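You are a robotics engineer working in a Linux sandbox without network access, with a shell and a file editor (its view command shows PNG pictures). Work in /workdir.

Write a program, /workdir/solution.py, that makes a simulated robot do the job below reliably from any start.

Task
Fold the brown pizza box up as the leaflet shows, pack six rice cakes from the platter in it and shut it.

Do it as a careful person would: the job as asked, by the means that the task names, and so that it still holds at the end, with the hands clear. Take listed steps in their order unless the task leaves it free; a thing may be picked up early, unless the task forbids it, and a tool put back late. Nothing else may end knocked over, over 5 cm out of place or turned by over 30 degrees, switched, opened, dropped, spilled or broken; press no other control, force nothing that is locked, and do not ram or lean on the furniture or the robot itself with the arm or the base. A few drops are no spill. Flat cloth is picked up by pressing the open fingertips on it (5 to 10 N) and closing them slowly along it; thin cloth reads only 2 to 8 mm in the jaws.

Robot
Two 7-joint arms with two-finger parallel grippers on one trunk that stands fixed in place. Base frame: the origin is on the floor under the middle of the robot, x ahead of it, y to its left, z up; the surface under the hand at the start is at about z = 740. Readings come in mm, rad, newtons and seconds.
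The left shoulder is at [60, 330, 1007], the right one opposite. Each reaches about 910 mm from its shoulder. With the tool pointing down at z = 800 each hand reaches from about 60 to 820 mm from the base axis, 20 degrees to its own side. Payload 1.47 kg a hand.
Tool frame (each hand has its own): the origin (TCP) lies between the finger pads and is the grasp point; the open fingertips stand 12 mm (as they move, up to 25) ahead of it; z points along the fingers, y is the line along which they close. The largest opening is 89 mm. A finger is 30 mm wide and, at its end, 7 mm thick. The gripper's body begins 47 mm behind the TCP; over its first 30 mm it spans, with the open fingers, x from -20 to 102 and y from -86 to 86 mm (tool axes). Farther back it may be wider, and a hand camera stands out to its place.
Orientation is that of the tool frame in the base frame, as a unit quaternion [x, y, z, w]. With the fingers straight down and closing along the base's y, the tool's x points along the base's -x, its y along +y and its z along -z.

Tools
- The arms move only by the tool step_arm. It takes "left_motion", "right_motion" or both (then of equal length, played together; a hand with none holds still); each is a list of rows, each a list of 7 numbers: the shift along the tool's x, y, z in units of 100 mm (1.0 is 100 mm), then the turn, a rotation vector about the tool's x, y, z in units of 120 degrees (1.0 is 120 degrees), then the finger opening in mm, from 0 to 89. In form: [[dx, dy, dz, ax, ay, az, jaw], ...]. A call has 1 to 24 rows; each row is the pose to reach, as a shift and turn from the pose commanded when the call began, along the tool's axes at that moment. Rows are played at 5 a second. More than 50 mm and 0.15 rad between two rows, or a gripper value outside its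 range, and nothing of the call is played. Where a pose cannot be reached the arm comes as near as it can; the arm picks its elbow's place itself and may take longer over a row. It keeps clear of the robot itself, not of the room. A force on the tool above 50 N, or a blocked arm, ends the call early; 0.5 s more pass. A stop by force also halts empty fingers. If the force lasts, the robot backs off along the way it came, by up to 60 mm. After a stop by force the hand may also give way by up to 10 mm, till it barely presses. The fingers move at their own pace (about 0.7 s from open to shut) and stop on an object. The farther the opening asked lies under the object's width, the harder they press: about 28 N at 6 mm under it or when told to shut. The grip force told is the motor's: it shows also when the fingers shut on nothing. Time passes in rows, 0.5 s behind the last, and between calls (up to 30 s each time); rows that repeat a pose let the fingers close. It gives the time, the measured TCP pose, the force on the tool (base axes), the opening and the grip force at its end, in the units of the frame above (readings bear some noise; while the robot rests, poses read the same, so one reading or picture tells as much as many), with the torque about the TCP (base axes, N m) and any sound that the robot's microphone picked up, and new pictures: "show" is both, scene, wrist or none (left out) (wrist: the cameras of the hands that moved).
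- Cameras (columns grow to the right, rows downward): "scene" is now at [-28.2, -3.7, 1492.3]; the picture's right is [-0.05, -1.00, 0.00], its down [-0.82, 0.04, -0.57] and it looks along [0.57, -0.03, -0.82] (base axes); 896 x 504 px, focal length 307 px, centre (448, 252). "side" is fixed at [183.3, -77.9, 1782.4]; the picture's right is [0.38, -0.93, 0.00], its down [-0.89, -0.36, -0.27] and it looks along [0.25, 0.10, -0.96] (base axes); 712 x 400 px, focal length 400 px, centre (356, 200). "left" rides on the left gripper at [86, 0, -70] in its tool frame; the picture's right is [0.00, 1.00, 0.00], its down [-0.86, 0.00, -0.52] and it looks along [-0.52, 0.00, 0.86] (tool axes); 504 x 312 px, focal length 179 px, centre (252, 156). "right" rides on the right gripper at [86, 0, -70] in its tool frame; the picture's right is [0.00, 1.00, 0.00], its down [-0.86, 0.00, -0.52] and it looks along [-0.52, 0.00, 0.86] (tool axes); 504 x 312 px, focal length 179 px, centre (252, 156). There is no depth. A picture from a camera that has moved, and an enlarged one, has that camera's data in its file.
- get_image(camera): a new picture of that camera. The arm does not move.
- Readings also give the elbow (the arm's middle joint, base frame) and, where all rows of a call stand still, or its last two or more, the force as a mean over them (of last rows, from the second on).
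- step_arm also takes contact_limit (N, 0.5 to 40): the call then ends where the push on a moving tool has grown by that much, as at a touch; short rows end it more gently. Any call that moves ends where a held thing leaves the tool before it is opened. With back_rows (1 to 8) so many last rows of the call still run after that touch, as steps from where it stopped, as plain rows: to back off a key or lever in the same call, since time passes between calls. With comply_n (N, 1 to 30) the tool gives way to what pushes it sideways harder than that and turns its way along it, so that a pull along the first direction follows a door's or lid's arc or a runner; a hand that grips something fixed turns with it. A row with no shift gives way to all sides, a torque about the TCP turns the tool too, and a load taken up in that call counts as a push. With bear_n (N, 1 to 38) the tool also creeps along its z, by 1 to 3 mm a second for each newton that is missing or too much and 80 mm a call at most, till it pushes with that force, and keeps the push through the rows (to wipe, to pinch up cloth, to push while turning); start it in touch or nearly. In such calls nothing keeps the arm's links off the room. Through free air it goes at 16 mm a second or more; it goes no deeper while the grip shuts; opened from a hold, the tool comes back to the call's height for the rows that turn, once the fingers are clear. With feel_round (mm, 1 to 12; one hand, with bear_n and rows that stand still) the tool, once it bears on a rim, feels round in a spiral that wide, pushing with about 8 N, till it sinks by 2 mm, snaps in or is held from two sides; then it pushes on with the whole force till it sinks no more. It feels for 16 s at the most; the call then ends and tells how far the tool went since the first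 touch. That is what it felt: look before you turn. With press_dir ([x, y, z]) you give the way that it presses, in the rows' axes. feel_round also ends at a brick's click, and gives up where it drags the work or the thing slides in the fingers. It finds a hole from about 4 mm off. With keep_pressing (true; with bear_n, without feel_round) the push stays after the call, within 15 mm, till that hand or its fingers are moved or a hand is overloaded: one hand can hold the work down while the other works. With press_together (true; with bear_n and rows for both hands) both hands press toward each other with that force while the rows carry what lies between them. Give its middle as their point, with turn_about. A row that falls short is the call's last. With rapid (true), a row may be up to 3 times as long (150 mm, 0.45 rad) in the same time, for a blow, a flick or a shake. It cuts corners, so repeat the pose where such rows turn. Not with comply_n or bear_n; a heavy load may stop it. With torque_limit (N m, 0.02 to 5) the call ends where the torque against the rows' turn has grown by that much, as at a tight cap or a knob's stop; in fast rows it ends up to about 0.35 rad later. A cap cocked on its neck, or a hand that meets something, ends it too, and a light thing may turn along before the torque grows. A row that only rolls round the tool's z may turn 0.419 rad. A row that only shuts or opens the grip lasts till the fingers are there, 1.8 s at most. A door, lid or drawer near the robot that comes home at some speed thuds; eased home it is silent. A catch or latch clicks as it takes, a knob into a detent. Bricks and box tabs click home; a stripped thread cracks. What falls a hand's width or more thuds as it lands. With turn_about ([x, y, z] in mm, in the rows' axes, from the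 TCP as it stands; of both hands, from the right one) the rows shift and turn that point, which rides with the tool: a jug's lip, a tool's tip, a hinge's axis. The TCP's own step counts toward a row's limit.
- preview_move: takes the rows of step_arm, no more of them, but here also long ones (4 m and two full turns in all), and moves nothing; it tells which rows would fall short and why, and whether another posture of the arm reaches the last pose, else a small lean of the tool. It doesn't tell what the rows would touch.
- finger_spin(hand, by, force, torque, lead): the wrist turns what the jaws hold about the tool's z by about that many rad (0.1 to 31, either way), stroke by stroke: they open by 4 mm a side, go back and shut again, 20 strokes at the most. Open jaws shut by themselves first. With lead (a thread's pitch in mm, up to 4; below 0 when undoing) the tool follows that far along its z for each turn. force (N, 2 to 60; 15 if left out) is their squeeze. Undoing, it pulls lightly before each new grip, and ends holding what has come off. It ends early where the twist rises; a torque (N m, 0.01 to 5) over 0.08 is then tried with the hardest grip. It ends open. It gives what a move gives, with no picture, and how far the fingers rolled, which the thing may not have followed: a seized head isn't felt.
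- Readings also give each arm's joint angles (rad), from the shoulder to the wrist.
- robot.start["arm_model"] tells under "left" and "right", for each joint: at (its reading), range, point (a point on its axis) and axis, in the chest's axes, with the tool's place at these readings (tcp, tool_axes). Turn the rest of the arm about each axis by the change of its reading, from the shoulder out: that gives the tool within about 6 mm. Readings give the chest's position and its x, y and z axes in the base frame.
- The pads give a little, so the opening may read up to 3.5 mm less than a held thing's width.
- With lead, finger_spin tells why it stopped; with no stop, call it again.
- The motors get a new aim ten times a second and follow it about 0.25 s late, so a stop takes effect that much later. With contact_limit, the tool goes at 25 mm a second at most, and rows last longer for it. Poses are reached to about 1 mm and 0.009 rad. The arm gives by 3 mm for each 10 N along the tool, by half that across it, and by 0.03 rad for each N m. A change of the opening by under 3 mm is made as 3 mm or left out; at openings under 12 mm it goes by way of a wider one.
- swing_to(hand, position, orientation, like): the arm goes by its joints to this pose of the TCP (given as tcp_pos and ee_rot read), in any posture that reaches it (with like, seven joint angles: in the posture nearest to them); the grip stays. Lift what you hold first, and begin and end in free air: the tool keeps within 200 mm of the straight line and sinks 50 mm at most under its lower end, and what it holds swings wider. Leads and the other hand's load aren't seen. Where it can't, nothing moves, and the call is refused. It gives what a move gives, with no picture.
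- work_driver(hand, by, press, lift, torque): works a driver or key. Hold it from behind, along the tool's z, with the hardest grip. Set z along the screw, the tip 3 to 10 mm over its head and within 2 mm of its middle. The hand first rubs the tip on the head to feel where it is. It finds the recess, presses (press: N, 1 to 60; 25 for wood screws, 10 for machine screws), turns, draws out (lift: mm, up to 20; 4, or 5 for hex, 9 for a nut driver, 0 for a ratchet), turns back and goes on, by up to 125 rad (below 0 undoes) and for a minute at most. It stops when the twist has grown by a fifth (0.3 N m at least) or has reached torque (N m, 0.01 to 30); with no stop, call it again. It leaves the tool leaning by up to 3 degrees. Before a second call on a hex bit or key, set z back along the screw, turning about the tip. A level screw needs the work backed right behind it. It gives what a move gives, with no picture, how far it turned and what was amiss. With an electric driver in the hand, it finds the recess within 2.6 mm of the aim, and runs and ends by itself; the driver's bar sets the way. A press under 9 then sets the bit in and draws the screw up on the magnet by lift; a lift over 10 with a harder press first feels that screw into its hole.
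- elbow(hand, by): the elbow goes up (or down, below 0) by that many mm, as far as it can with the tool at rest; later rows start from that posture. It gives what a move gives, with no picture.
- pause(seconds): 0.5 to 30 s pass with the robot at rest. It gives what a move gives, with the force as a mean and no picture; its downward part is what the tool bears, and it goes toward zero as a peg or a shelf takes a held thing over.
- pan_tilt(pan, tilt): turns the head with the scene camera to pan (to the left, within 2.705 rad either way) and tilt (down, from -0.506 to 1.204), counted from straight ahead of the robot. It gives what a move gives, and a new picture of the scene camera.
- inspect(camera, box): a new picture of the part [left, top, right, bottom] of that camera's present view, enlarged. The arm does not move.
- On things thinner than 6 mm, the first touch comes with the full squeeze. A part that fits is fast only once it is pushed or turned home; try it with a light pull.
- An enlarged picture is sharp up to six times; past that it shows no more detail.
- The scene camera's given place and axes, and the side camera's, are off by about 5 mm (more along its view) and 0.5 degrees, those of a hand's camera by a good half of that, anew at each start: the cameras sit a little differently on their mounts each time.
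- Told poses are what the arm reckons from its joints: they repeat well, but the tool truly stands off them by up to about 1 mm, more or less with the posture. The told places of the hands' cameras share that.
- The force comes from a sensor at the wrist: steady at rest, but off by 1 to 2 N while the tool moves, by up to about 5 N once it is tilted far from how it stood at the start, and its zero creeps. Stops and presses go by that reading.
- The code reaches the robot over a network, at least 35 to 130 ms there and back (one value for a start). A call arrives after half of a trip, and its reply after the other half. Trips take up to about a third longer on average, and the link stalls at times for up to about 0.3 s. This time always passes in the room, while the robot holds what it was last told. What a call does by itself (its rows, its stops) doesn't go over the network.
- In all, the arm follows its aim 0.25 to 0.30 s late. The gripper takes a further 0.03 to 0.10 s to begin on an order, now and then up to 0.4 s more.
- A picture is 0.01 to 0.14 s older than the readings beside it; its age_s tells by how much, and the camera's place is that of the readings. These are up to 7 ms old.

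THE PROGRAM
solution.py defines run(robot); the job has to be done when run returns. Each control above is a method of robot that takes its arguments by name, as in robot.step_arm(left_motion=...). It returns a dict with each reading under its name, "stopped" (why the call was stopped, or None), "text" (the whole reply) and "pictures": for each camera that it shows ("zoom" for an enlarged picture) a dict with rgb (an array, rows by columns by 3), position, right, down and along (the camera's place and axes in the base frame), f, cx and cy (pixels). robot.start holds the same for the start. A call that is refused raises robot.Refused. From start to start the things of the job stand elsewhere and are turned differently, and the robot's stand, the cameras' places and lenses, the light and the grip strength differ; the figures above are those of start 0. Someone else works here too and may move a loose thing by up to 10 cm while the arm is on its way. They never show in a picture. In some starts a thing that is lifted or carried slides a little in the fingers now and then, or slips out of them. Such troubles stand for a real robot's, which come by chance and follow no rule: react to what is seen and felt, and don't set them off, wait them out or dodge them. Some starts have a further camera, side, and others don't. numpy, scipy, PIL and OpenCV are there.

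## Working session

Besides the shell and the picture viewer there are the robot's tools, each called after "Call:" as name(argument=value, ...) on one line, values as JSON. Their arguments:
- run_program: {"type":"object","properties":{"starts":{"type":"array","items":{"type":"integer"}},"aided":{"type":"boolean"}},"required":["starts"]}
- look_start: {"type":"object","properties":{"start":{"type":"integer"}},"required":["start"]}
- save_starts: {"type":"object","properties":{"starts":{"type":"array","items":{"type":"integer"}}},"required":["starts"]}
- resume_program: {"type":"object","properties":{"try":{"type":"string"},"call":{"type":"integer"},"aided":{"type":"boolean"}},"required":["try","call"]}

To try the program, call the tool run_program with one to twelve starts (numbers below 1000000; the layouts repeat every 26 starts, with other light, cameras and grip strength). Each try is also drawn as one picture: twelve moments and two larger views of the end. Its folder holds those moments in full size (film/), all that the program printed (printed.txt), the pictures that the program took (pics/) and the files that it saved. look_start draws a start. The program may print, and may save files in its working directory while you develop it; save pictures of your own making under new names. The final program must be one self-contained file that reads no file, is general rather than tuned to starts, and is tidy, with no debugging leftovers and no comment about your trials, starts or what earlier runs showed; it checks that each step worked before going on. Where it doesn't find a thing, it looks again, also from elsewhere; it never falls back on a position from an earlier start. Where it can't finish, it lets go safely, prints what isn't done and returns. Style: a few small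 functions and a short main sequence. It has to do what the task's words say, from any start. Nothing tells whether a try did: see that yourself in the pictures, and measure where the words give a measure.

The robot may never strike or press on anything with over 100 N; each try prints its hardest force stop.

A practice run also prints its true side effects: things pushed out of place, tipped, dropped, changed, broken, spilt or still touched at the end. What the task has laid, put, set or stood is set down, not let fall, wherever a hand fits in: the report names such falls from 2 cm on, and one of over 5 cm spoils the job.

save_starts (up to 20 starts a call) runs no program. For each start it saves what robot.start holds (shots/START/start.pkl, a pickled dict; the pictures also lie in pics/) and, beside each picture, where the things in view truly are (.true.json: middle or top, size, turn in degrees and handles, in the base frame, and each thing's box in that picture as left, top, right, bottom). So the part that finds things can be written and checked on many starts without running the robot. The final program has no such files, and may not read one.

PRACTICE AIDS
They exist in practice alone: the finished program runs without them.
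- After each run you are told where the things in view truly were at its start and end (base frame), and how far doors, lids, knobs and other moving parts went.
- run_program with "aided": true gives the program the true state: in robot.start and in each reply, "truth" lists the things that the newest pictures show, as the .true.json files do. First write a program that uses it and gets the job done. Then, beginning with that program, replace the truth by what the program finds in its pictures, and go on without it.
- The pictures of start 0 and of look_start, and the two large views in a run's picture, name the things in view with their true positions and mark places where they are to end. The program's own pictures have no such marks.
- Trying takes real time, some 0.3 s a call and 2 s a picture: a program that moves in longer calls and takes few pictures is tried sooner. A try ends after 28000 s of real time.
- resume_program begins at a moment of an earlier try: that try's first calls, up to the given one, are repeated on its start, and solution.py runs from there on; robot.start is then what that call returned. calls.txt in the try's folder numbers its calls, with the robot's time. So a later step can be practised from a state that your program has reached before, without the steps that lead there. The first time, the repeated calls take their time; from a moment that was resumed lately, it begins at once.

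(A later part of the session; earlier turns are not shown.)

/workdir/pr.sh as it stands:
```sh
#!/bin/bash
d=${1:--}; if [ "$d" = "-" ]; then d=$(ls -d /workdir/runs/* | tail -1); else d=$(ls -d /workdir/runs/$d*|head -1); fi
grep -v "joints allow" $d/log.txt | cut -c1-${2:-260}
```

Call:
run_program(starts=[0,16,17,1,3,4,2,7], aided=true)

```text
start 0: the program ran to its end; ended at 62 s after 44 calls; force stops 1, the hardest at 50 N; side effects: gift box is still touched; picture: runs/022_start0/film.png
truly, at the start (base frame, mm): brown pizza box middle [463.0, 117.0, 741.0], turned 0.0 degrees; rice cake middle [500.0, -242.0, 758.0], turned -94.0 degrees; brown pizza box inside top [463.0, 118.0, 743.0], turned 0.0 degrees; rice cake middle [500.0, -168.0, 758.0], turned -94.0 degrees; rice cake middle [575.0, -168.0, 758.0], turned -89.0 degrees; rice cake middle [425.0, -242.0, 758.0], turned -87.0 degrees; rice cake middle [575.0, -242.0, 758.0], turned -89.0 degrees; rice cake middle [425.0, -168.0, 758.0], turned -87.0 degrees; brown pizza box left side middle [352.0, 117.0, 741.0], turned to 0.0 degrees (shut 90.0, open 0.0); platter middle [500.0, -205.0, 746.0], turned -90.0 degrees; brown pizza box left front ear middle [352.0, -1.0, 741.0], turned to -0.0 degrees (shut 90.0, open 0.0); brown pizza box front wall middle [463.0, 0.0, 741.0], turned to -0.0 degrees (shut 90.0, open 0.0); brown pizza box wall top middle [463.0, -29.0, 741.0], turned to -0.0 degrees (shut 90.0, open 0.0); brown pizza box inner wall middle [463.0, -56.0, 741.0], turned to 0.0 degrees (shut 90.0, open 0.0); brown pizza box left back ear middle [352.0, 233.0, 741.0], turned to 0.0 degrees (shut 90.0, open 0.0); brown pizza box back wall middle [463.0,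 233.0, 741.0], turned to -0.0 degrees (shut 90.0, open 0.0)
truly, at the end (base frame, mm): brown pizza box middle [363.0, 116.0, 741.0], turned 2.0 degrees; rice cake middle [500.0, -242.0, 758.0], turned -94.0 degrees; brown pizza box inside top [363.0, 117.0, 743.0], turned 2.0 degrees; rice cake middle [500.0, -168.0, 758.0], turned -94.0 degrees; rice cake middle [575.0, -168.0, 758.0], turned -89.0 degrees; rice cake middle [425.0, -242.0, 758.0], turned -87.0 degrees; rice cake middle [575.0, -242.0, 758.0], turned -89.0 degrees; rice cake middle [425.0, -168.0, 758.0], turned -87.0 degrees; brown pizza box right side middle [473.0, 119.0, 748.0], turned to 14.7 degrees (shut 90.0, open 0.0); brown pizza box front wall middle [366.0, -1.0, 742.0], turned to 0.1 degrees (shut 90.0, open 0.0); brown pizza box left side middle [275.0, 113.0, 767.0], turned to 87.0 degrees (shut 90.0, open 0.0); brown pizza box wall top middle [367.0, -29.0, 742.0], turned to -0.0 degrees (shut 90.0, open 0.0); brown pizza box right back ear middle [470.0, 235.0, 748.0], turned to 0.1 degrees (shut 90.0, open 0.0); brown pizza box left front ear middle [270.0, -3.0, 766.0], turned to -15.0 degrees (shut 90.0, open 0.0); brown pizza box inner wall middle [367.0, -57.0, 742.0], turned to -0.0 degrees (shut 90.0, open 0.0); brown pizza box right front ear middle [476.0, 1.0, 748.0], turned to 0.8 degrees (shut 90.0, open 0.0)
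truly, parts that move: brown pizza box left side turns from 90 (shut) to 0 (open) degrees: 0 at the start, 0 to 147.8 on the way, 87 at the end; brown pizza box left front ear turns from 90 (shut) to 0 (open) degrees: -0 at the start, -32.6 to -0 on the way, -15 at the end; brown pizza box front wall turns from 90 (shut) to 0 (open) degrees: -0 at the start, -0 to 0.4 on the way, 0.1 at the end; brown pizza box wall top turns from 90 (shut) to 0 (open) degrees: -0 at the start, -0 to -0 on the way, -0 at the end; brown pizza box inner wall turns from 90 (shut) to 0 (open) degrees: 0 at the start, 0 to 0 on the way, -0 at the end; brown pizza box left back ear turns from 90 (shut) to 0 (open) degrees: 0 at the start, -32.5 to 0 on the way, -15 at the end; brown pizza box back wall turns from 90 (shut) to 0 (open) degrees: -0 at the start, -0 to 13.1 on the way, 0 at the end; brown pizza box lid turns from 90 (shut) to 0 (open) degrees: 0 at the start, 0 to 0 on the way, 0 at the end

start 16: the program ran to its end; ended at 177 s after 128 calls; force stops 1, the hardest at 54 N; side effects: gift box front is still touched; gift box roll is still touched; gift box inner is still touched; picture: runs/022_start16/film.png
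truly, at the start (base frame, mm): brown pizza box middle [500.0, 16.0, 741.0], turned 0.0 degrees; rice cake middle [575.0, -268.0, 758.0], turned -89.0 degrees; brown pizza box inside top [500.0, 18.0, 743.0], turned 0.0 degrees; rice cake middle [425.0, -342.0, 758.0], turned -87.0 degrees; rice cake middle [575.0, -342.0, 758.0], turned -89.0 degrees; rice cake middle [500.0, -268.0, 758.0], turned -94.0 degrees; rice cake middle [425.0, -268.0, 758.0], turned -87.0 degrees; rice cake middle [500.0, -342.0, 758.0], turned -94.0 degrees; brown pizza box left side middle [388.0, 16.0, 741.0], turned to 0.0 degrees (shut 90.0, open 0.0); brown pizza box front wall middle [500.0, -100.0, 741.0], turned to -0.0 degrees (shut 90.0, open 0.0); brown pizza box left front ear middle [388.0, -101.0, 741.0], turned to -0.0 degrees (shut 90.0, open 0.0); brown pizza box wall top middle [500.0, -129.0, 741.0], turned to -0.0 degrees (shut 90.0, open 0.0); brown pizza box back wall middle [500.0, 133.0, 741.0], turned to -0.0 degrees (shut 90.0, open 0.0); platter middle [500.0, -305.0, 746.0], turned -90.0 degrees; brown pizza box right side middle [612.0, 16.0, 741.0], turned to 0.0 degrees (shut 90.0, open 0.0); brown pizza box left back ear middle [389.0, 133.0, 741.0], turned to 0.0 degrees (shut 90.0, open 0.0)
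truly, at the end (base frame, mm): brown pizza box middle [355.0, 8.0, 741.0], turned 4.0 degrees; rice cake middle [575.0, -268.0, 758.0], turned -89.0 degrees; brown pizza box inside top [354.0, 10.0, 743.0], turned 4.0 degrees; rice cake middle [425.0, -342.0, 758.0], turned -87.0 degrees; rice cake middle [575.0, -342.0, 758.0], turned -89.0 degrees; rice cake middle [500.0, -268.0, 758.0], turned -94.0 degrees; rice cake middle [425.0, -268.0, 758.0], turned -87.0 degrees; rice cake middle [500.0, -342.0, 758.0], turned -94.0 degrees; brown pizza box front wall middle [361.0, -88.0, 766.0], turned to 79.3 degrees (shut 90.0, open 0.0); brown pizza box wall top middle [362.0, -89.0, 792.0], turned to 82.0 degrees (shut 90.0, open 0.0); brown pizza box inner wall middle [360.0, -62.0, 787.0], turned to 32.3 degrees (shut 90.0, open 0.0); brown pizza box right front ear middle [418.0, -76.0, 767.0], turned to 89.1 degrees (shut 90.0, open 0.0); brown pizza box left front ear middle [304.0, -84.0, 767.0], turned to 89.1 degrees (shut 90.0, open 0.0); brown pizza box left side middle [268.0, 2.0, 767.0], turned to 89.8 degrees (shut 90.0, open 0.0); brown pizza box right side middle [441.0, 14.0, 767.0], turned to 89.9 degrees (shut 90.0, open 0.0); brown pizza box left back ear middle [290.0, 92.0, 767.0], turned to 89.8 degrees (shut 90.0, open 0.0)
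truly, parts that move: brown pizza box left side turns from 90 (shut) to 0 (open) degrees: 0 at the start, 0 to 148.7 on the way, 89.8 at the end; brown pizza box front wall turns from 90 (shut) to 0 (open) degrees: -0 at the start, -0 to 90.3 on the way, 79.3 at the end; brown pizza box left front ear turns from 90 (shut) to 0 (open) degrees: -0 at the start, -36.7 to 103.9 on the way, 89.1 at the end; brown pizza box wall top turns from 90 (shut) to 0 (open) degrees: -0 at the start, -0 to 94.1 on the way, 82 at the end; brown pizza box back wall turns from 90 (shut) to 0 (open) degrees: -0 at the start, -0 to 13 on the way, 0 at the end; brown pizza box right side turns from 90 (shut) to 0 (open) degrees: 0 at the start, -0.1 to 146.7 on the way, 89.9 at the end; brown pizza box left back ear turns from 90 (shut) to 0 (open) degrees: 0 at the start, -36.6 to 102.8 on the way, 89.8 at the end; brown pizza box lid turns from 90 (shut) to 0 (open) degrees: 0 at the start, -0.1 to 0 on the way, -0.1 at the end

start 17: the program ran to its end; ended at 176 s after 129 calls; force stops 1, the hardest at 56 N; side effects: gift box front is still touched; gift box roll is still touched; gift box inner is still touched; picture: runs/022_start17/film.png
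truly, at the start (base frame, mm): brown pizza box middle [550.0, 66.0, 741.0], turned 0.0 degrees; rice cake middle [475.0, -292.0, 758.0], turned -87.0 degrees; brown pizza box inside top [550.0, 68.0, 743.0], turned 0.0 degrees; rice cake middle [625.0, -292.0, 758.0], turned -89.0 degrees; rice cake middle [550.0, -218.0, 758.0], turned -94.0 degrees; rice cake middle [625.0, -218.0, 758.0], turned -89.0 degrees; rice cake middle [550.0, -292.0, 758.0], turned -94.0 degrees; rice cake middle [475.0, -218.0, 758.0], turned -87.0 degrees; brown pizza box left side middle [438.0, 66.0, 741.0], turned to 0.0 degrees (shut 90.0, open 0.0); brown pizza box left back ear middle [439.0, 183.0, 741.0], turned to 0.0 degrees (shut 90.0, open 0.0); platter middle [550.0, -255.0, 746.0], turned -90.0 degrees; brown pizza box left front ear middle [438.0, -51.0, 741.0], turned to -0.0 degrees (shut 90.0, open 0.0); brown pizza box back wall middle [550.0, 183.0, 741.0], turned to -0.0 degrees (shut 90.0, open 0.0); brown pizza box front wall middle [550.0, -50.0, 741.0], turned to -0.0 degrees (shut 90.0, open 0.0); brown pizza box wall top middle [550.0, -79.0, 741.0], turned to -0.0 degrees (shut 90.0, open 0.0); brown pizza box inner wall middle [550.0, -107.0, 741.0], turned to 0.0 degrees (shut 90.0, open 0.0)
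truly, at the end (base frame, mm): brown pizza box middle [406.0, 48.0, 742.0], turned 4.0 degrees; rice cake middle [475.0, -292.0, 758.0], turned -87.0 degrees; brown pizza box inside top [406.0, 49.0, 743.0], turned 4.0 degrees; rice cake middle [625.0, -292.0, 758.0], turned -89.0 degrees; rice cake middle [550.0, -218.0, 758.0], turned -94.0 degrees; rice cake middle [625.0, -218.0, 758.0], turned -89.0 degrees; rice cake middle [550.0, -292.0, 758.0], turned -94.0 degrees; rice cake middle [475.0, -218.0, 758.0], turned -87.0 degrees; brown pizza box front wall middle [412.0, -47.0, 766.0], turned to 81.5 degrees (shut 90.0, open 0.0); brown pizza box wall top middle [412.0, -48.0, 792.0], turned to 85.8 degrees (shut 90.0, open 0.0); brown pizza box inner wall middle [410.0, -20.0, 788.0], turned to 22.5 degrees (shut 90.0, open 0.0); brown pizza box right front ear middle [469.0, -37.0, 767.0], turned to 89.0 degrees (shut 90.0, open 0.0); brown pizza box left front ear middle [354.0, -45.0, 767.0], turned to 89.0 degrees (shut 90.0, open 0.0); brown pizza box left side middle [319.0, 42.0, 767.0], turned to 89.1 degrees (shut 90.0, open 0.0); brown pizza box right side middle [492.0, 54.0, 767.0], turned to 89.1 degrees (shut 90.0, open 0.0); brown pizza box left back ear middle [341.0, 132.0, 767.0], turned to 89.9 degrees (shut 90.0, open 0.0)
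truly, parts that move: brown pizza box left side turns from 90 (shut) to 0 (open) degrees: 0 at the start, 0 to 146.4 on the way, 89.1 at the end; brown pizza box left back ear turns from 90 (shut) to 0 (open) degrees: 0 at the start, -27.9 to 98.9 on the way, 89.9 at the end; brown pizza box left front ear turns from 90 (shut) to 0 (open) degrees: -0 at the start, -27.9 to 116.4 on the way, 89 at the end; brown pizza box back wall turns from 90 (shut) to 0 (open) degrees: -0 at the start, -0.1 to 13 on the way, 0 at the end; brown pizza box front wall turns from 90 (shut) to 0 (open) degrees: -0 at the start, -0 to 91.4 on the way, 81.5 at the end; brown pizza box wall top turns from 90 (shut) to 0 (open) degrees: -0 at the start, -0 to 93.5 on the way, 85.8 at the end; brown pizza box inner wall turns from 90 (shut) to 0 (open) degrees: 0 at the start, 0 to 22.5 on the way, 22.5 at the end; brown pizza box lid turns from 90 (shut) to 0 (open) degrees: 0 at the start, 0 to 0 on the way, 0 at the end

start 1: the program ran to its end; ended at 184 s after 130 calls; force stops 0; side effects: gift box front is still touched; gift box roll is still touched; gift box inner is still touched; picture: runs/022_start1/film.png
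truly, at the start (base frame, mm): brown pizza box middle [600.0, 116.0, 741.0], turned 0.0 degrees; rice cake middle [600.0, -168.0, 758.0], turned -94.0 degrees; brown pizza box inside top [600.0, 118.0, 743.0], turned 0.0 degrees; rice cake middle [525.0, -168.0, 758.0], turned -87.0 degrees; rice cake middle [675.0, -168.0, 758.0], turned -89.0 degrees; rice cake middle [675.0, -242.0, 758.0], turned -89.0 degrees; rice cake middle [525.0, -242.0, 758.0], turned -87.0 degrees; rice cake middle [600.0, -242.0, 758.0], turned -94.0 degrees; brown pizza box left side middle [488.0, 116.0, 741.0], turned to 0.0 degrees (shut 90.0, open 0.0); brown pizza box left front ear middle [488.0, -1.0, 741.0], turned to -0.0 degrees (shut 90.0, open 0.0); brown pizza box left back ear middle [489.0, 233.0, 741.0], turned to 0.0 degrees (shut 90.0, open 0.0); brown pizza box front wall middle [600.0, 0.0, 741.0], turned to -0.0 degrees (shut 90.0, open 0.0); brown pizza box back wall middle [600.0, 233.0, 741.0], turned to -0.0 degrees (shut 90.0, open 0.0); brown pizza box wall top middle [600.0, -29.0, 741.0], turned to -0.0 degrees (shut 90.0, open 0.0); brown pizza box inner wall middle [600.0, -57.0, 741.0], turned to 0.0 degrees (shut 90.0, open 0.0); brown pizza box left lid wing middle [498.0, 348.0, 741.0], turned to 0.0 degrees (shut 90.0, open 0.0)
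truly, at the end (base frame, mm): brown pizza box middle [455.0, 91.0, 742.0], turned 2.0 degrees; rice cake middle [600.0, -168.0, 758.0], turned -94.0 degrees; brown pizza box inside top [455.0, 93.0, 743.0], turned 2.0 degrees; rice cake middle [525.0, -168.0, 758.0], turned -87.0 degrees; rice cake middle [675.0, -168.0, 758.0], turned -89.0 degrees; rice cake middle [675.0, -242.0, 758.0], turned -89.0 degrees; rice cake middle [525.0, -242.0, 758.0], turned -87.0 degrees; rice cake middle [600.0, -242.0, 758.0], turned -94.0 degrees; brown pizza box front wall middle [459.0, -3.0, 767.0], turned to 84.5 degrees (shut 90.0, open 0.0); brown pizza box wall top middle [459.0, -1.0, 791.0], turned to 93.4 degrees (shut 90.0, open 0.0); brown pizza box inner wall middle [458.0, 26.0, 787.0], turned to 13.0 degrees (shut 90.0, open 0.0); brown pizza box right front ear middle [516.0, 5.0, 767.0], turned to 89.3 degrees (shut 90.0, open 0.0); brown pizza box left front ear middle [402.0, 1.0, 766.0], turned to 90.1 degrees (shut 90.0, open 0.0); brown pizza box left side middle [369.0, 88.0, 767.0], turned to 90.1 degrees (shut 90.0, open 0.0); brown pizza box right side middle [541.0, 95.0, 767.0], turned to 89.9 degrees (shut 90.0, open 0.0); brown pizza box right back ear middle [511.0, 190.0, 767.0], turned to 72.9 degrees (shut 90.0, open 0.0)
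truly, parts that move: brown pizza box left side turns from 90 (shut) to 0 (open) degrees: 0 at the start, 0 to 146.6 on the way, 90.1 at the end; brown pizza box left front ear turns from 90 (shut) to 0 (open) degrees: -0 at the start, -27.9 to 118.9 on the way, 90.1 at the end; brown pizza box left back ear turns from 90 (shut) to 0 (open) degrees: 0 at the start, -27.9 to 6.4 on the way, 6.4 at the end; brown pizza box front wall turns from 90 (shut) to 0 (open) degrees: -0 at the start, -0 to 90.4 on the way, 84.5 at the end; brown pizza box back wall turns from 90 (shut) to 0 (open) degrees: -0 at the start, -0.1 to 13.1 on the way, 0 at the end; brown pizza box wall top turns from 90 (shut) to 0 (open) degrees: -0 at the start, -0 to 93.4 on the way, 93.4 at the end; brown pizza box inner wall turns from 90 (shut) to 0 (open) degrees: 0 at the start, 0 to 13 on the way, 13 at the end; brown pizza box left lid wing turns from 90 (shut) to 0 (open) degrees: 0 at the start, 0 to 0 on the way, 0 at the end

start 3: the program ran to its end; ended at 185 s after 130 calls; force stops 0; side effects: gift box front is still touched; gift box roll is still touched; gift box inner is still touched; picture: runs/022_start3/film.png
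truly, at the start (base frame, mm): brown pizza box middle [600.0, 116.0, 741.0], turned 0.0 degrees; rice cake middle [675.0, -168.0, 758.0], turned -89.0 degrees; brown pizza box inside top [600.0, 118.0, 743.0], turned 0.0 degrees; rice cake middle [525.0, -242.0, 758.0], turned -87.0 degrees; rice cake middle [525.0, -168.0, 758.0], turned -87.0 degrees; rice cake middle [600.0, -242.0, 758.0], turned -94.0 degrees; rice cake middle [600.0, -168.0, 758.0], turned -94.0 degrees; rice cake middle [675.0, -242.0, 758.0], turned -89.0 degrees; brown pizza box left side middle [488.0, 116.0, 741.0], turned to 0.0 degrees (shut 90.0, open 0.0); brown pizza box left back ear middle [489.0, 233.0, 741.0], turned to 0.0 degrees (shut 90.0, open 0.0); brown pizza box left front ear middle [488.0, -1.0, 741.0], turned to -0.0 degrees (shut 90.0, open 0.0); brown pizza box back wall middle [600.0, 233.0, 741.0], turned to -0.0 degrees (shut 90.0, open 0.0); brown pizza box front wall middle [600.0, 0.0, 741.0], turned to -0.0 degrees (shut 90.0, open 0.0); brown pizza box left lid wing middle [498.0, 348.0, 741.0], turned to 0.0 degrees (shut 90.0, open 0.0); brown pizza box wall top middle [600.0, -29.0, 741.0], turned to -0.0 degrees (shut 90.0, open 0.0); brown pizza box inner wall middle [600.0, -57.0, 741.0], turned to 0.0 degrees (shut 90.0, open 0.0)
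truly, at the end (base frame, mm): brown pizza box middle [454.0, 75.0, 742.0], turned 2.0 degrees; rice cake middle [676.0, -171.0, 758.0], turned -87.0 degrees; brown pizza box inside top [454.0, 76.0, 743.0], turned 2.0 degrees; rice cake middle [528.0, -249.0, 758.0], turned -86.0 degrees; rice cake middle [526.0, -175.0, 758.0], turned -85.0 degrees; rice cake middle [603.0, -247.0, 758.0], turned -93.0 degrees; rice cake middle [601.0, -173.0, 758.0], turned -93.0 degrees; rice cake middle [678.0, -245.0, 758.0], turned -87.0 degrees; brown pizza box front wall middle [457.0, -19.0, 767.0], turned to 84.6 degrees (shut 90.0, open 0.0); brown pizza box wall top middle [457.0, -18.0, 791.0], turned to 93.2 degrees (shut 90.0, open 0.0); brown pizza box inner wall middle [456.0, 9.0, 787.0], turned to 13.6 degrees (shut 90.0, open 0.0); brown pizza box right front ear middle [514.0, -12.0, 767.0], turned to 89.3 degrees (shut 90.0, open 0.0); brown pizza box left front ear middle [400.0, -16.0, 767.0], turned to 89.3 degrees (shut 90.0, open 0.0); brown pizza box left side middle [368.0, 72.0, 767.0], turned to 90.0 degrees (shut 90.0, open 0.0); brown pizza box right side middle [541.0, 78.0, 767.0], turned to 90.0 degrees (shut 90.0, open 0.0); brown pizza box right back ear middle [511.0, 174.0, 767.0], turned to 71.9 degrees (shut 90.0, open 0.0)
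truly, parts that move: brown pizza box left side turns from 90 (shut) to 0 (open) degrees: 0 at the start, 0 to 146.5 on the way, 90 at the end; brown pizza box left back ear turns from 90 (shut) to 0 (open) degrees: 0 at the start, -27.9 to 11.7 on the way, 11.7 at the end; brown pizza box left front ear turns from 90 (shut) to 0 (open) degrees: -0 at the start, -27.9 to 114.1 on the way, 89.3 at the end; brown pizza box back wall turns from 90 (shut) to 0 (open) degrees: -0 at the start, -0 to 13.2 on the way, 0 at the end; brown pizza box front wall turns from 90 (shut) to 0 (open) degrees: -0 at the start, -0 to 89.2 on the way, 84.6 at the end; brown pizza box left lid wing turns from 90 (shut) to 0 (open) degrees: 0 at the start, 0 to 0.1 on the way, 0.1 at the end; brown pizza box wall top turns from 90 (shut) to 0 (open) degrees: -0 at the start, -0 to 94.3 on the way, 93.2 at the end; brown pizza box inner wall turns from 90 (shut) to 0 (open) degrees: 0 at the start, 0 to 13.7 on the way, 13.6 at the end

start 4: the program ran to its end; ended at 170 s after 130 calls; force stops 1, the hardest at 51 N; side effects: gift box front is still touched; gift box roll is still touched; gift box inner is still touched; picture: runs/022_start4/film.png
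truly, at the start (base frame, mm): brown pizza box middle [600.0, 116.0, 741.0], turned 0.0 degrees; rice cake middle [675.0, -242.0, 758.0], turned -89.0 degrees; brown pizza box inside top [600.0, 118.0, 743.0], turned 0.0 degrees; rice cake middle [600.0, -168.0, 758.0], turned -94.0 degrees; rice cake middle [525.0, -242.0, 758.0], turned -87.0 degrees; rice cake middle [675.0, -168.0, 758.0], turned -89.0 degrees; rice cake middle [525.0, -168.0, 758.0], turned -87.0 degrees; rice cake middle [600.0, -242.0, 758.0], turned -94.0 degrees; brown pizza box left side middle [488.0, 116.0, 741.0], turned to 0.0 degrees (shut 90.0, open 0.0); brown pizza box left back ear middle [489.0, 233.0, 741.0], turned to 0.0 degrees (shut 90.0, open 0.0); brown pizza box back wall middle [600.0, 233.0, 741.0], turned to -0.0 degrees (shut 90.0, open 0.0); brown pizza box left front ear middle [488.0, -1.0, 741.0], turned to -0.0 degrees (shut 90.0, open 0.0); brown pizza box left lid wing middle [498.0, 348.0, 741.0], turned to 0.0 degrees (shut 90.0, open 0.0); brown pizza box front wall middle [600.0, 0.0, 741.0], turned to -0.0 degrees (shut 90.0, open 0.0); brown pizza box lid middle [600.0, 345.0, 741.0], turned to 0.0 degrees (shut 90.0, open 0.0); brown pizza box wall top middle [600.0, -29.0, 741.0], turned to -0.0 degrees (shut 90.0, open 0.0)
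truly, at the end (base frame, mm): brown pizza box middle [456.0, 40.0, 742.0], turned 3.0 degrees; rice cake middle [677.0, -252.0, 758.0], turned -88.0 degrees; brown pizza box inside top [456.0, 42.0, 743.0], turned 3.0 degrees; rice cake middle [602.0, -179.0, 758.0], turned -93.0 degrees; rice cake middle [527.0, -253.0, 758.0], turned -87.0 degrees; rice cake middle [677.0, -178.0, 758.0], turned -88.0 degrees; rice cake middle [527.0, -179.0, 758.0], turned -87.0 degrees; rice cake middle [602.0, -253.0, 758.0], turned -93.0 degrees; brown pizza box front wall middle [460.0, -53.0, 767.0], turned to 85.7 degrees (shut 90.0, open 0.0); brown pizza box wall top middle [460.0, -51.0, 792.0], turned to 86.7 degrees (shut 90.0, open 0.0); brown pizza box inner wall middle [459.0, -24.0, 788.0], turned to 17.3 degrees (shut 90.0, open 0.0); brown pizza box right front ear middle [518.0, -45.0, 767.0], turned to 89.2 degrees (shut 90.0, open 0.0); brown pizza box left front ear middle [402.0, -51.0, 767.0], turned to 89.2 degrees (shut 90.0, open 0.0); brown pizza box left side middle [369.0, 36.0, 767.0], turned to 88.5 degrees (shut 90.0, open 0.0); brown pizza box right side middle [543.0, 44.0, 767.0], turned to 88.5 degrees (shut 90.0, open 0.0); brown pizza box left back ear middle [372.0, 151.0, 767.0], turned to 17.6 degrees (shut 90.0, open 0.0)
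truly, parts that move: brown pizza box left side turns from 90 (shut) to 0 (open) degrees: 0 at the start, 0 to 145.8 on the way, 88.5 at the end; brown pizza box left back ear turns from 90 (shut) to 0 (open) degrees: 0 at the start, -26.7 to 17.6 on the way, 17.6 at the end; brown pizza box back wall turns from 90 (shut) to 0 (open) degrees: -0 at the start, -0 to 12.9 on the way, 0 at the end; brown pizza box left front ear turns from 90 (shut) to 0 (open) degrees: -0 at the start, -26.8 to 118.9 on the way, 89.2 at the end; brown pizza box left lid wing turns from 90 (shut) to 0 (open) degrees: 0 at the start, 0 to 0.1 on the way, 0.1 at the end; brown pizza box front wall turns from 90 (shut) to 0 (open) degrees: -0 at the start, -0 to 91.3 on the way, 85.7 at the end; brown pizza box lid turns from 90 (shut) to 0 (open) degrees: 0 at the start, 0 to 0 on the way, -0 at the end; brown pizza box wall top turns from 90 (shut) to 0 (open) degrees: -0 at the start, -0 to 91.8 on the way, 86.7 at the end

start 2: the program ran to its end; ended at 64 s after 46 calls; force stops 1, the hardest at 50 N; side effects: gift box is still touched; picture: runs/022_start2/film.png
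truly, at the start (base frame, mm): brown pizza box middle [650.0, 116.0, 741.0], turned 0.0 degrees; rice cake middle [650.0, -168.0, 758.0], turned -94.0 degrees; brown pizza box inside top [650.0, 118.0, 743.0], turned 0.0 degrees; rice cake middle [725.0, -168.0, 758.0], turned -89.0 degrees; rice cake middle [575.0, -168.0, 758.0], turned -87.0 degrees; rice cake middle [575.0, -242.0, 758.0], turned -87.0 degrees; rice cake middle [650.0, -242.0, 758.0], turned -94.0 degrees; rice cake middle [725.0, -242.0, 758.0], turned -89.0 degrees; brown pizza box left side middle [538.0, 116.0, 741.0], turned to 0.0 degrees (shut 90.0, open 0.0); brown pizza box left back ear middle [539.0, 233.0, 741.0], turned to 0.0 degrees (shut 90.0, open 0.0); platter middle [650.0, -205.0, 746.0], turned -90.0 degrees; brown pizza box left front ear middle [538.0, -1.0, 741.0], turned to -0.0 degrees (shut 90.0, open 0.0); steel cup middle [430.0, -620.0, 779.0], turned 0.0 degrees; brown pizza box left lid wing middle [548.0, 348.0, 741.0], turned to 0.0 degrees (shut 90.0, open 0.0); brown pizza box back wall middle [650.0, 233.0, 741.0], turned to -0.0 degrees (shut 90.0, open 0.0); brown pizza box front wall middle [650.0, 0.0, 741.0], turned to -0.0 degrees (shut 90.0, open 0.0)
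truly, at the end (base frame, mm): brown pizza box middle [515.0, 116.0, 741.0], turned 2.0 degrees; rice cake middle [650.0, -168.0, 758.0], turned -94.0 degrees; brown pizza box inside top [515.0, 118.0, 743.0], turned 2.0 degrees; rice cake middle [725.0, -168.0, 758.0], turned -89.0 degrees; rice cake middle [575.0, -168.0, 758.0], turned -87.0 degrees; rice cake middle [575.0, -242.0, 758.0], turned -87.0 degrees; rice cake middle [650.0, -242.0, 758.0], turned -94.0 degrees; rice cake middle [725.0, -242.0, 758.0], turned -89.0 degrees; brown pizza box right side middle [626.0, 121.0, 747.0], turned to 11.9 degrees (shut 90.0, open 0.0); brown pizza box front wall middle [519.0, 0.0, 742.0], turned to 0.3 degrees (shut 90.0, open 0.0); brown pizza box wall top middle [520.0, -29.0, 742.0], turned to -0.0 degrees (shut 90.0, open 0.0); brown pizza box left side middle [426.0, 113.0, 767.0], turned to 85.6 degrees (shut 90.0, open 0.0); brown pizza box right back ear middle [621.0, 237.0, 747.0], turned to 0.2 degrees (shut 90.0, open 0.0); brown pizza box left front ear middle [425.0, -4.0, 766.0], turned to -11.0 degrees (shut 90.0, open 0.0); brown pizza box inner wall middle [521.0, -57.0, 742.0], turned to 0.0 degrees (shut 90.0, open 0.0); brown pizza box right front ear middle [630.0, 3.0, 747.0], turned to 0.6 degrees (shut 90.0, open 0.0)
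truly, parts that move: brown pizza box left side turns from 90 (shut) to 0 (open) degrees: 0 at the start, 0 to 145.4 on the way, 85.6 at the end; brown pizza box left back ear turns from 90 (shut) to 0 (open) degrees: 0 at the start, -25.7 to 0 on the way, -11 at the end; brown pizza box left front ear turns from 90 (shut) to 0 (open) degrees: -0 at the start, -25.8 to -0 on the way, -11 at the end; brown pizza box left lid wing turns from 90 (shut) to 0 (open) degrees: 0 at the start, 0 to 0 on the way, 0 at the end; brown pizza box back wall turns from 90 (shut) to 0 (open) degrees: -0 at the start, -0.1 to 13 on the way, 0 at the end; brown pizza box front wall turns from 90 (shut) to 0 (open) degrees: -0 at the start, -0 to 0.8 on the way, 0.3 at the end; brown pizza box lid turns from 90 (shut) to 0 (open) degrees: 0 at the start, 0 to 0 on the way, 0 at the end; brown pizza box right lid wing turns from 90 (shut) to 0 (open) degrees: 0 at the start, 0 to 0 on the way, 0 at the end

start 7: the program ran to its end; ended at 94 s after 59 calls; force stops 1, the hardest at 54 N; side effects: gift box is still touched; gift box left back ear is still touched; picture: runs/022_start7/film.png
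truly, at the start (base frame, mm): brown pizza box middle [500.0, 116.0, 741.0], turned 0.0 degrees; rice cake middle [425.0, -168.0, 758.0], turned -87.0 degrees; brown pizza box inside top [500.0, 118.0, 743.0], turned 0.0 degrees; rice cake middle [575.0, -168.0, 758.0], turned -89.0 degrees; rice cake middle [500.0, -168.0, 758.0], turned -94.0 degrees; rice cake middle [575.0, -242.0, 758.0], turned -89.0 degrees; rice cake middle [425.0, -242.0, 758.0], turned -87.0 degrees; rice cake middle [500.0, -242.0, 758.0], turned -94.0 degrees; brown pizza box front wall middle [500.0, 0.0, 741.0], turned to -0.0 degrees (shut 90.0, open 0.0); brown pizza box left side middle [388.0, 116.0, 741.0], turned to 0.0 degrees (shut 90.0, open 0.0); brown pizza box left front ear middle [388.0, -1.0, 741.0], turned to -0.0 degrees (shut 90.0, open 0.0); brown pizza box wall top middle [500.0, -29.0, 741.0], turned to -0.0 degrees (shut 90.0, open 0.0); brown pizza box inner wall middle [500.0, -57.0, 741.0], turned to 0.0 degrees (shut 90.0, open 0.0); brown pizza box right side middle [612.0, 116.0, 741.0], turned to 0.0 degrees (shut 90.0, open 0.0); brown pizza box right front ear middle [612.0, -1.0, 741.0], turned to -0.0 degrees (shut 90.0, open 0.0); brown pizza box back wall middle [500.0, 233.0, 741.0], turned to -0.0 degrees (shut 90.0, open 0.0)
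truly, at the end (base frame, mm): brown pizza box middle [397.0, 79.0, 742.0], turned -19.0 degrees; rice cake middle [425.0, -170.0, 758.0], turned -86.0 degrees; brown pizza box inside top [397.0, 80.0, 743.0], turned -19.0 degrees; rice cake middle [575.0, -169.0, 758.0], turned -88.0 degrees; rice cake middle [500.0, -170.0, 758.0], turned -93.0 degrees; rice cake middle [575.0, -243.0, 758.0], turned -88.0 degrees; rice cake middle [425.0, -244.0, 758.0], turned -86.0 degrees; rice cake middle [500.0, -244.0, 758.0], turned -93.0 degrees; brown pizza box left back ear middle [360.0, 214.0, 766.0], turned to 10.5 degrees (shut 90.0, open 0.0); brown pizza box left side middle [317.0, 107.0, 767.0], turned to 94.5 degrees (shut 90.0, open 0.0); brown pizza box front wall middle [359.0, -31.0, 742.0], turned to 0.5 degrees (shut 90.0, open 0.0); brown pizza box right side middle [485.0, 48.0, 766.0], turned to 74.5 degrees (shut 90.0, open 0.0); brown pizza box back wall middle [435.0, 189.0, 742.0], turned to -0.0 degrees (shut 90.0, open 0.0); brown pizza box left front ear middle [273.0, -2.0, 767.0], turned to -12.7 degrees (shut 90.0, open 0.0); brown pizza box wall top middle [349.0, -58.0, 742.0], turned to 0.0 degrees (shut 90.0, open 0.0); brown pizza box left lid wing middle [377.0, 331.0, 742.0], turned to 0.1 degrees (shut 90.0, open 0.0)
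truly, parts that move: brown pizza box front wall turns from 90 (shut) to 0 (open) degrees: -0 at the start, -0 to 1.1 on the way, 0.5 at the end; brown pizza box left side turns from 90 (shut) to 0 (open) degrees: 0 at the start, 0 to 146.7 on the way, 94.5 at the end; brown pizza box left front ear turns from 90 (shut) to 0 (open) degrees: -0 at the start, -27.9 to -0 on the way, -12.7 at the end; brown pizza box wall top turns from 90 (shut) to 0 (open) degrees: -0 at the start, -0 to -0 on the way, 0 at the end; brown pizza box inner wall turns from 90 (shut) to 0 (open) degrees: 0 at the start, 0 to 0 on the way, 0 at the end; brown pizza box right side turns from 90 (shut) to 0 (open) degrees: 0 at the start, 0 to 148.7 on the way, 74.5 at the end; brown pizza box right front ear turns from 90 (shut) to 0 (open) degrees: -0 at the start, -36.2 to 0.6 on the way, -16.3 at the end; brown pizza box back wall turns from 90 (shut) to 0 (open) degrees: -0 at the start, -0 to 13 on the way, -0 at the end
```

```bash
cd /workdir; ./pr.sh 022_start17 230; echo ------; ./pr.sh 022_start0 230 | tail -22 | grep -v '^ *File\|^    '
```

```text
   == 0 survey t=6.9: x=550 y=66 yaw=0.0
   == 1 pull t=14.8: x=399 y=64 yaw=0.0
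press left [-5.4  2.1 20.5]
   == 2 start_far_wall t=32.0: x=413 y=62 yaw=2.0 fS=12
press left [-7.2  2.5 25.9]
   pressed t=36.7: x=413 y=62 yaw=2.0 fS=12
   held t=49.8: x=415 y=62 yaw=2.0 nS=146 nFE=-28 nBE=-28 fS=12
max r t=49.8 e=[-2.1  0.3  3.6] F=[-6.7 -3.6  7.6] w=0.0 g=22.5 
   == 3 fold_near_wall t=54.0: x=416 y=62 yaw=2.0 nS=86 fS=12 nBE=-12
press right [-4.5 -3.2 26.5]
   pressed t=61.1: x=413 y=63 yaw=2.0 fS=12 nS=86 nFE=-12
   held t=74.4: x=413 y=63 yaw=2.0 fS=147 fBE=-28 fFE=-28 nS=86 nFE=-12
max l t=74.4 e=[4.8 0.9 6.6] F=[ 4.6  3.1 10.5] w=0.0 g=21.7 
   == 4 fold_far_wall t=79.2: x=413 y=63 yaw=2.0 fS=86 nS=86 fFE=-12 nFE=-12 fBE=-12
   == 5 back_ears t=99.3: x=414 y=63 yaw=2.0 fS=71 nS=71 fBE=90 fFE=-12 nFE=-12
   shifted t=109.7: x=400 y=61 yaw=0.0 nS=86 nBE=90 fFE=-12 nFE=-12
press left [-0.7 -1.1 23.1]
   held t=115.0: x=400 y=61 yaw=0.0 nBE=90 fBE=90 nS=86 fS=71 fFE=-12
   == 6 front_ears t=134.3: x=400 y=61 yaw=0.0 fBE=90 nBE=90 fS=72 nS=72 fFE=90
   raised t=141.2: x=404 y=62 yaw=3.0 nFE=94 fBE=90 nBE=90 IW=2 WT=3 fS=72 nS=72
   == 7 raise_front t=145.0: x=404 y=62 yaw=3.0 fBE=90 nBE=90 fS=72 nS=72 FW=44
   max t=153.1: x=404 y=62 yaw=3.0 IW=10 WT=87 FW=35 fFE=90 nFE=90 fBE=90 nBE=90
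max r t=153.1 e=[0.7 1.3 2.2] F=[-2.5 -1.9  4.6] w=5.3 g=1.6 
SHORT/STOP ['right'] stopped in row 5 (right hand): the held thing left the tool; the commanded pose is now the measured one [array([ -0.3,  11.3, -71.4])] 
   == 8 crease_front t=157.3: x=404 y=62 yaw=3.0 fBE=90 nBE=90 WT=44 fS=72 nS=72 FW=38
   roll t=161.8: x=404 y=62 yaw=3.0 WT=62 IW=4 FW=81 fBE=90 nBE=90 fFE=96 nFE=96
roll r t=161.8 e=[ 0.6 -0.4 -0.7] F=[ 0.7 -1.3  0.7] w=55.2 g=0.1 
   roll t=163.4: x=404 y=62 yaw=3.0 WT=84 IW=10 FW=91 fBE=90 nBE=90 fFE=116 nFE=116
roll r t=163.4 e=[0.5 3.9 5.2] F=[-3.7  1.4 12.4] w=46.0 g=4.2 
   roll t=165.0: x=404 y=62 yaw=3.0 WT=90 IW=8 FW=90 fFE=99 nFE=106 fBE=90 nBE=90
roll r t=165.0 e=[ 2.6 -1.2  7.4] F=[ 0.5 -5.7 12.4] w=43.7 g=10.1 
   roll t=166.8: x=404 y=63 yaw=3.0 WT=91 FW=85 IW=8 fFE=89 nFE=90 fBE=90 nBE=90
roll r t=166.8 e=[2.  0.5 3.4] F=[ 1.2 -0.9  7.3] w=33.6 g=15.2 
click r t=172.7 e=[2.  0.4 3.4] F=[ 0.9 -1.1  7.2] w=33.6 g=15.3 
   squeezed t=172.7: x=404 y=63 yaw=3.0 WT=91 FW=85 IW=8 fFE=89 nFE=89 fBE=90 nBE=90
slide r t=174.0 e=[2.  1.1 6.2] F=[-1.3 -2.2 14.2] w=34.0 g=14.7 
   slid t=174.0: x=404 y=63 yaw=3.0 FW=86 WT=94 IW=9 fFE=90 nFE=90 fBE=90 nBE=90
SHORT/STOP ['left'] stopped in row 6 (right hand): the force on the tool passed its limit at 56 N (the readings are from after the stop) (hand on the other arm); the commanded pose is now the measured one [array([19.3, 31.3,  4.9]
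recent call last):
  File "solution.py", line 541, in run
    try: run_(robot)
         ~~~~^^^^^^^
  File "solution.py", line 557, in run_
    step(rig, box); peek(rig, box, cam, f'== {i} {step.__name__}')
    ~~~~^^^^^^^^^^
  File "solution.py", line 412, in roll_front
    rig.move(left=[shifted(rig.aim['left'], 90 * Z), touch(box.at(-62, -87, 70), R, -Z)])
    ~~~~~~~~^^^^^^^^^^^^^^^^^^^^^^^^^^^^^^^^^^^^^^^^^^^^^^^^^^^^^^^^^^^^^^^^^^^^^^^^^^^^^
  File "solution.py", line 93, in move
    if stopped and ("passed its limit" in stopped or "force on" in stopped): raise RuntimeError(stopped)
                                                                             ^^^^^^^^^^^^^^^^^^^^^^^^^^^
RuntimeError: stopped in row 6 (right hand): the force on the tool passed its limit at 56 N (the readings are from after the stop) (hand on the other arm); the commanded pose is now the measured one

------
   pressed t=35.1: x=363 y=114 yaw=2.0 fS=15
   held t=47.9: x=364 y=115 yaw=2.0 nS=148 nFE=-33 nBE=-32 fS=15
max r t=47.9 e=[-3.4 -0.5  3.2] F=[-7.6 -4.1  8.6] w=0.0 g=22.1 
   == 3 fold_near_wall t=53.2: x=364 y=115 yaw=2.0 nS=87 fS=15 nBE=-15
press right [-2.9 -5.5 26.5]
   pressed t=59.9: x=363 y=116 yaw=2.0 fS=15 nS=87 nFE=-15
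SHORT/STOP [] stopped in row 3 (left hand): the force on the tool passed its limit at 50 N (the readings are from after the stop); the commanded pose is now the measured one [array([-0.9, -0.3,  4.5])] ['stops so far: 1, the harde
Traceback (most recent call last):
RuntimeError: stopped in row 3 (left hand): the force on the tool passed its limit at 50 N (the readings are from after the stop); the commanded pose is now the measured one
```

```bash
cd /workdir && for s in 2 7; do echo "--- $s"; ./pr.sh 022_start$s 200 | grep -v '^ *File\|^    ' | tail -12; done; for s in 1 4 16; do echo "--- $s";  ./pr.sh 022_start$s 220 | grep -v '^ *File\|^    ' | sed -n '/== 4/,$p'; done
```

```text
--- 2
   == 2 start_far_wall t=33.4: x=514 y=115 yaw=2.0 fS=12
press left [-7.9  0.7 25.6]
   pressed t=37.9: x=514 y=115 yaw=2.0 fS=12
   held t=50.8: x=517 y=116 yaw=2.0 nS=145 nFE=-26 nBE=-26 fS=12
max r t=50.8 e=[-2.9  0.2  4.2] F=[-7.2 -3.1  7.4] w=0.0 g=21.8 
   == 3 fold_near_wall t=55.0: x=517 y=116 yaw=2.0 nS=86 fS=12 nBE=-11
press right [-7.4 -5.2 23.5]
   pressed t=62.2: x=514 y=116 yaw=2.0 fS=12 nS=86 nFE=-11
SHORT/STOP [] stopped in row 3 (left hand): the force on the tool passed its limit at 50 N (the readings are from after the stop); the commanded pose is now the measured one [array([ 0.2, -0.2,  4.3])
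Traceback (most recent call last):
RuntimeError: stopped in row 3 (left hand): the force on the tool passed its limit at 50 N (the readings are from after the stop); the commanded pose is now the measured one

--- 7
   held t=49.7: x=363 y=114 yaw=2.0 nS=147 nFE=-28 nBE=-28 fS=12
max r t=49.7 e=[-3.2 -0.2  3.5] F=[-6.8 -3.7  9. ] w=0.0 g=21.8 
   == 3 fold_near_wall t=54.1: x=363 y=114 yaw=2.0 nS=86 fS=12 nBE=-13
press right [-2.1 -4.8 28.5]
   pressed t=61.3: x=363 y=115 yaw=2.0 fS=12 nS=86 nFE=-13
   held t=74.8: x=362 y=115 yaw=2.0 fS=149 fBE=-36 fFE=-36 nS=86 nFE=-13
max l t=74.8 e=[ 3.9 -0.4  5.4] F=[ 2.8  2.4 12. ] w=0.0 g=22.0 
   == 4 fold_far_wall t=79.4: x=362 y=115 yaw=2.0 fS=87 nS=86 fFE=-16 nFE=-13 fBE=-16
SHORT/STOP ['left'] stopped in row 14 (left hand): the force on the tool passed its limit at 54 N (the readings are from after the stop); the commanded pose is now the measured one [array([12. , -9.9,
 box, cam, f'== {i} {step.__name__}')
RuntimeError: stopped in row 14 (left hand): the force on the tool passed its limit at 54 N (the readings are from after the stop); the commanded pose is now the measured one

--- 1
   == 4 fold_far_wall t=81.2: x=463 y=116 yaw=3.0 fS=86 nS=86 fFE=-13 nFE=-13 fBE=-13
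   == 5 back_ears t=101.2: x=497 y=97 yaw=-20.0 nS=86 fS=75 nFE=-13 nBE=6 fFE=-13
   shifted t=112.2: x=450 y=94 yaw=-1.0 nS=86 nBE=6 fFE=-13 nFE=-13
press left [-3.2  3.  24.4]
   held t=118.6: x=450 y=93 yaw=-1.0 fBE=73 nS=86 nBE=6 fS=75 fFE=-13
   == 6 front_ears t=138.8: x=451 y=93 yaw=-1.0 fBE=73 nS=72 nBE=6 fS=72 fFE=90
   raised t=145.9: x=456 y=93 yaw=1.0 nFE=93 fBE=73 IW=2 WT=3 nS=72 nBE=6 fS=72
   == 7 raise_front t=150.6: x=456 y=93 yaw=1.0 fBE=73 nS=72 nBE=6 fS=72 FW=44
   max t=159.6: x=456 y=93 yaw=1.0 IW=8 WT=88 FW=37 nFE=90 fFE=90 fBE=73 nS=72
max r t=159.6 e=[-0.5  1.   3.5] F=[-3.5  0.   5. ] w=3.5 g=9.8 
   == 8 crease_front t=163.9: x=456 y=93 yaw=2.0 fBE=73 WT=46 nS=72 nBE=6 fS=72 FW=36
   roll t=168.3: x=456 y=93 yaw=2.0 WT=65 IW=4 FW=78 fBE=73 fFE=94 nFE=95 nS=72
roll r t=168.3 e=[0.2 0.6 0.3] F=[ 0.3 -1.2  1.2] w=55.0 g=0.1 
   roll t=170.0: x=456 y=93 yaw=2.0 WT=87 IW=9 FW=90 fFE=117 fBE=73 nFE=119 nS=92
roll r t=170.0 e=[0.2 1.5 5. ] F=[-2.5 -0.8  8.2] w=44.5 g=2.3 
   roll t=171.4: x=456 y=93 yaw=2.0 IW=9 WT=89 FW=90 fFE=97 nFE=109 fBE=73 nS=92
roll r t=171.4 e=[ 1.6  4.1 11.9] F=[-0.5  0.3 10.9] w=55.0 g=11.2 
   roll t=172.7: x=456 y=93 yaw=2.0 WT=87 FW=87 IW=7 fFE=92 nFE=95 fBE=73 nS=88
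roll r t=172.7 e=[1.9 1.4 4.2] F=[ 1.1 -0.5  7.7] w=33.5 g=10.7 
click r t=178.8 e=[1.8 1.2 4.1] F=[ 1.1 -1.   7.8] w=33.5 g=10.4 
   squeezed t=178.8: x=456 y=93 yaw=2.0 WT=88 FW=87 IW=7 fFE=92 nFE=94 fBE=73 nS=88
slide r t=180.2 e=[1.9 2.3 7.9] F=[-1.7 -1.  14. ] w=33.1 g=10.7 
   slid t=180.2: x=456 y=93 yaw=2.0 WT=90 FW=88 IW=7 fFE=93 nFE=96 fBE=73 nS=89
SHORT/STOP ['left'] stopped in row 6 (left hand): the force on the tool changed by as much as was asked (hand on the other arm); the commanded pose now lies on the row's line, as far along as the tool got [array([ 1.4,  
run_(robot)
RuntimeError: stopped in row 6 (left hand): the force on the tool changed by as much as was asked (hand on the other arm); the commanded pose now lies on the row's line, as far along as the tool got

--- 4
   == 4 fold_far_wall t=78.6: x=515 y=102 yaw=12.0 fS=86 nS=86 fFE=-11 nFE=-11 fBE=-11
   == 5 back_ears t=97.5: x=555 y=66 yaw=-5.0 nS=86 fS=75 nBE=18 nFE=-11 fBE=71
   shifted t=108.8: x=453 y=64 yaw=0.0 nS=86 nBE=18 fFE=-11 nFE=-11 fS=75
press left [-2.3  1.5 20.6]
   held t=114.1: x=453 y=64 yaw=0.0 fBE=71 nBE=18 nS=86 fS=75 fFE=-11
   == 6 front_ears t=132.9: x=454 y=64 yaw=0.0 fBE=71 nBE=18 fS=77 nS=71 fFE=90
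   raised t=138.9: x=458 y=65 yaw=2.0 nFE=91 fBE=71 IW=2 WT=3 nBE=18 fS=77 nS=71
   == 7 raise_front t=142.7: x=458 y=65 yaw=2.0 fBE=71 nBE=18 fS=77 nS=71 FW=43
   max t=150.5: x=458 y=64 yaw=2.0 IW=10 WT=87 FW=34 fFE=90 nFE=90 fBE=71 nBE=18
max r t=150.5 e=[0.4 0.6 2.7] F=[-3.1 -0.8  4. ] w=4.3 g=2.7 
SHORT/STOP ['right'] stopped in row 5 (right hand): the held thing left the tool; the commanded pose is now the measured one [array([ -0.1,  12.9, -71.8])] 
   == 8 crease_front t=154.6: x=458 y=64 yaw=2.0 fBE=71 WT=45 nBE=18 fS=77 nS=71 FW=38
   roll t=159.0: x=458 y=64 yaw=2.0 WT=62 IW=4 FW=80 fBE=71 fFE=92 nFE=96 nBE=18
roll r t=159.0 e=[-0.  -0.5 -0.2] F=[ 0.8 -1.2  0.7] w=54.7 g=0.0 
   roll t=160.6: x=458 y=64 yaw=2.0 WT=85 IW=10 FW=91 fFE=112 nFE=119 fBE=71 nBE=18
roll r t=160.6 e=[-0.2  1.6  5.9] F=[-2.2  0.   9.5] w=45.2 g=1.9 
   roll t=162.6: x=458 y=65 yaw=2.0 WT=83 IW=5 FW=91 fFE=96 nFE=98 fBE=71 nBE=18
roll r t=162.6 e=[ 3.1 -3.6  6.3] F=[ 0.4 -6.7 12.3] w=39.2 g=8.1 
   roll t=164.2: x=458 y=65 yaw=2.0 WT=91 FW=84 IW=6 fFE=89 nFE=89 fBE=71 nBE=18
roll r t=164.2 e=[3.  0.1 5.3] F=[ 1.6 -1.5  9.8] w=34.0 g=15.7 
click r t=165.4 e=[3.  0.1 5.3] F=[ 1.5 -1.5  9.8] w=34.0 g=15.9 
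   squeezed t=165.4: x=458 y=65 yaw=2.0 WT=91 FW=84 IW=6 fFE=89 nFE=89 fBE=71 nBE=18
slide r t=166.6 e=[3.1 0.3 9.2] F=[-0.9 -2.9 16.3] w=33.7 g=15.5 
   slid t=166.6: x=458 y=65 yaw=2.0 WT=92 FW=84 IW=8 fFE=89 nFE=89 fBE=71 nBE=18
SHORT/STOP ['left'] stopped in row 3 (left hand): the force on the tool passed its limit at 51 N (the readings are from after the stop) (hand on the other arm); the commanded pose is now the measured one [array([17.7, 25
 run_(robot)
RuntimeError: stopped in row 3 (left hand): the force on the tool passed its limit at 51 N (the readings are from after the stop) (hand on the other arm); the commanded pose is now the measured one

--- 16
   == 4 fold_far_wall t=77.5: x=361 y=16 yaw=2.0 fS=86 nS=88 fFE=-12 nFE=-17 fBE=-12
   == 5 back_ears t=97.8: x=362 y=16 yaw=1.0 fS=72 nS=72 fBE=90 fFE=-12 nFE=-17
   shifted t=108.3: x=350 y=16 yaw=0.0 nS=88 nBE=90 fFE=-12 nFE=-17
press left [-1.1  2.6 25. ]
   held t=114.5: x=350 y=16 yaw=0.0 nBE=90 fBE=90 nS=88 fS=72 fFE=-12
   == 6 front_ears t=133.6: x=350 y=16 yaw=0.0 nBE=90 fBE=90 nS=72 fS=72 fFE=90
   raised t=140.9: x=355 y=16 yaw=3.0 nFE=97 nBE=90 fBE=90 IW=2 WT=3 nS=72 fS=72
   == 7 raise_front t=144.8: x=355 y=16 yaw=3.0 nBE=90 fBE=90 nS=72 fS=72 FW=44
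   max t=152.8: x=355 y=16 yaw=3.0 IW=10 WT=90 FW=32 fFE=90 nFE=90 nBE=90 fBE=90
max r t=152.8 e=[-0.7  0.2  0.6] F=[0.8 1.1 3.9] w=6.0 g=2.2 
SHORT/STOP ['right'] stopped in row 5 (right hand): the held thing left the tool; the commanded pose is now the measured one [array([ -0.8,   9.7, -71.2])] 
   == 8 crease_front t=157.3: x=355 y=15 yaw=3.0 nBE=90 fBE=90 WT=46 nS=72 fS=72 FW=39
   roll t=161.7: x=355 y=15 yaw=3.0 WT=62 IW=3 FW=80 nBE=90 fBE=90 fFE=95 nFE=95
roll r t=161.7 e=[ 0.1 -0.5  0.5] F=[ 0.3 -0.6  1. ] w=54.5 g=0.3 
   roll t=163.3: x=355 y=15 yaw=3.0 WT=88 IW=9 FW=90 nBE=90 fBE=90 nFE=98 fFE=116
roll r t=163.3 e=[0.2 2.9 4.5] F=[-4.5  0.8 13. ] w=46.0 g=4.2 
   roll t=164.7: x=355 y=15 yaw=3.0 WT=90 IW=7 FW=90 fFE=105 nFE=91 nBE=90 fBE=90
roll r t=164.7 e=[ 2.3 -1.4  4.6] F=[ 0.2 -6.2 13.3] w=43.7 g=9.2 
   roll t=166.5: x=354 y=17 yaw=3.0 WT=92 FW=84 IW=8 fFE=89 nFE=89 nBE=90 fBE=90
roll r t=166.5 e=[1.6 2.  2.9] F=[0.  0.9 7.1] w=33.1 g=14.7 
click r t=172.5 e=[1.6 1.7 2.9] F=[0.1 0.9 7.5] w=33.1 g=15.3 
   squeezed t=172.5: x=354 y=17 yaw=3.0 WT=92 FW=84 IW=8 fFE=89 nFE=89 nBE=90 fBE=90
slide r t=173.9 e=[1.5 1.8 5.6] F=[-0.6 -1.3 15.4] w=34.5 g=14.6 
   slid t=173.9: x=354 y=17 yaw=3.0 FW=84 WT=94 IW=10 fFE=89 nFE=89 nBE=90 fBE=90
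SHORT/STOP ['left'] stopped in row 6 (right hand): the force on the tool passed its limit at 54 N (the readings are from after the stop) (hand on the other arm); the commanded pose is now the measured one [array([16.8, 3
recent call last):
RuntimeError: stopped in row 6 (right hand): the force on the tool passed its limit at 54 N (the readings are from after the stop) (hand on the other arm); the commanded pose is now the measured one
```

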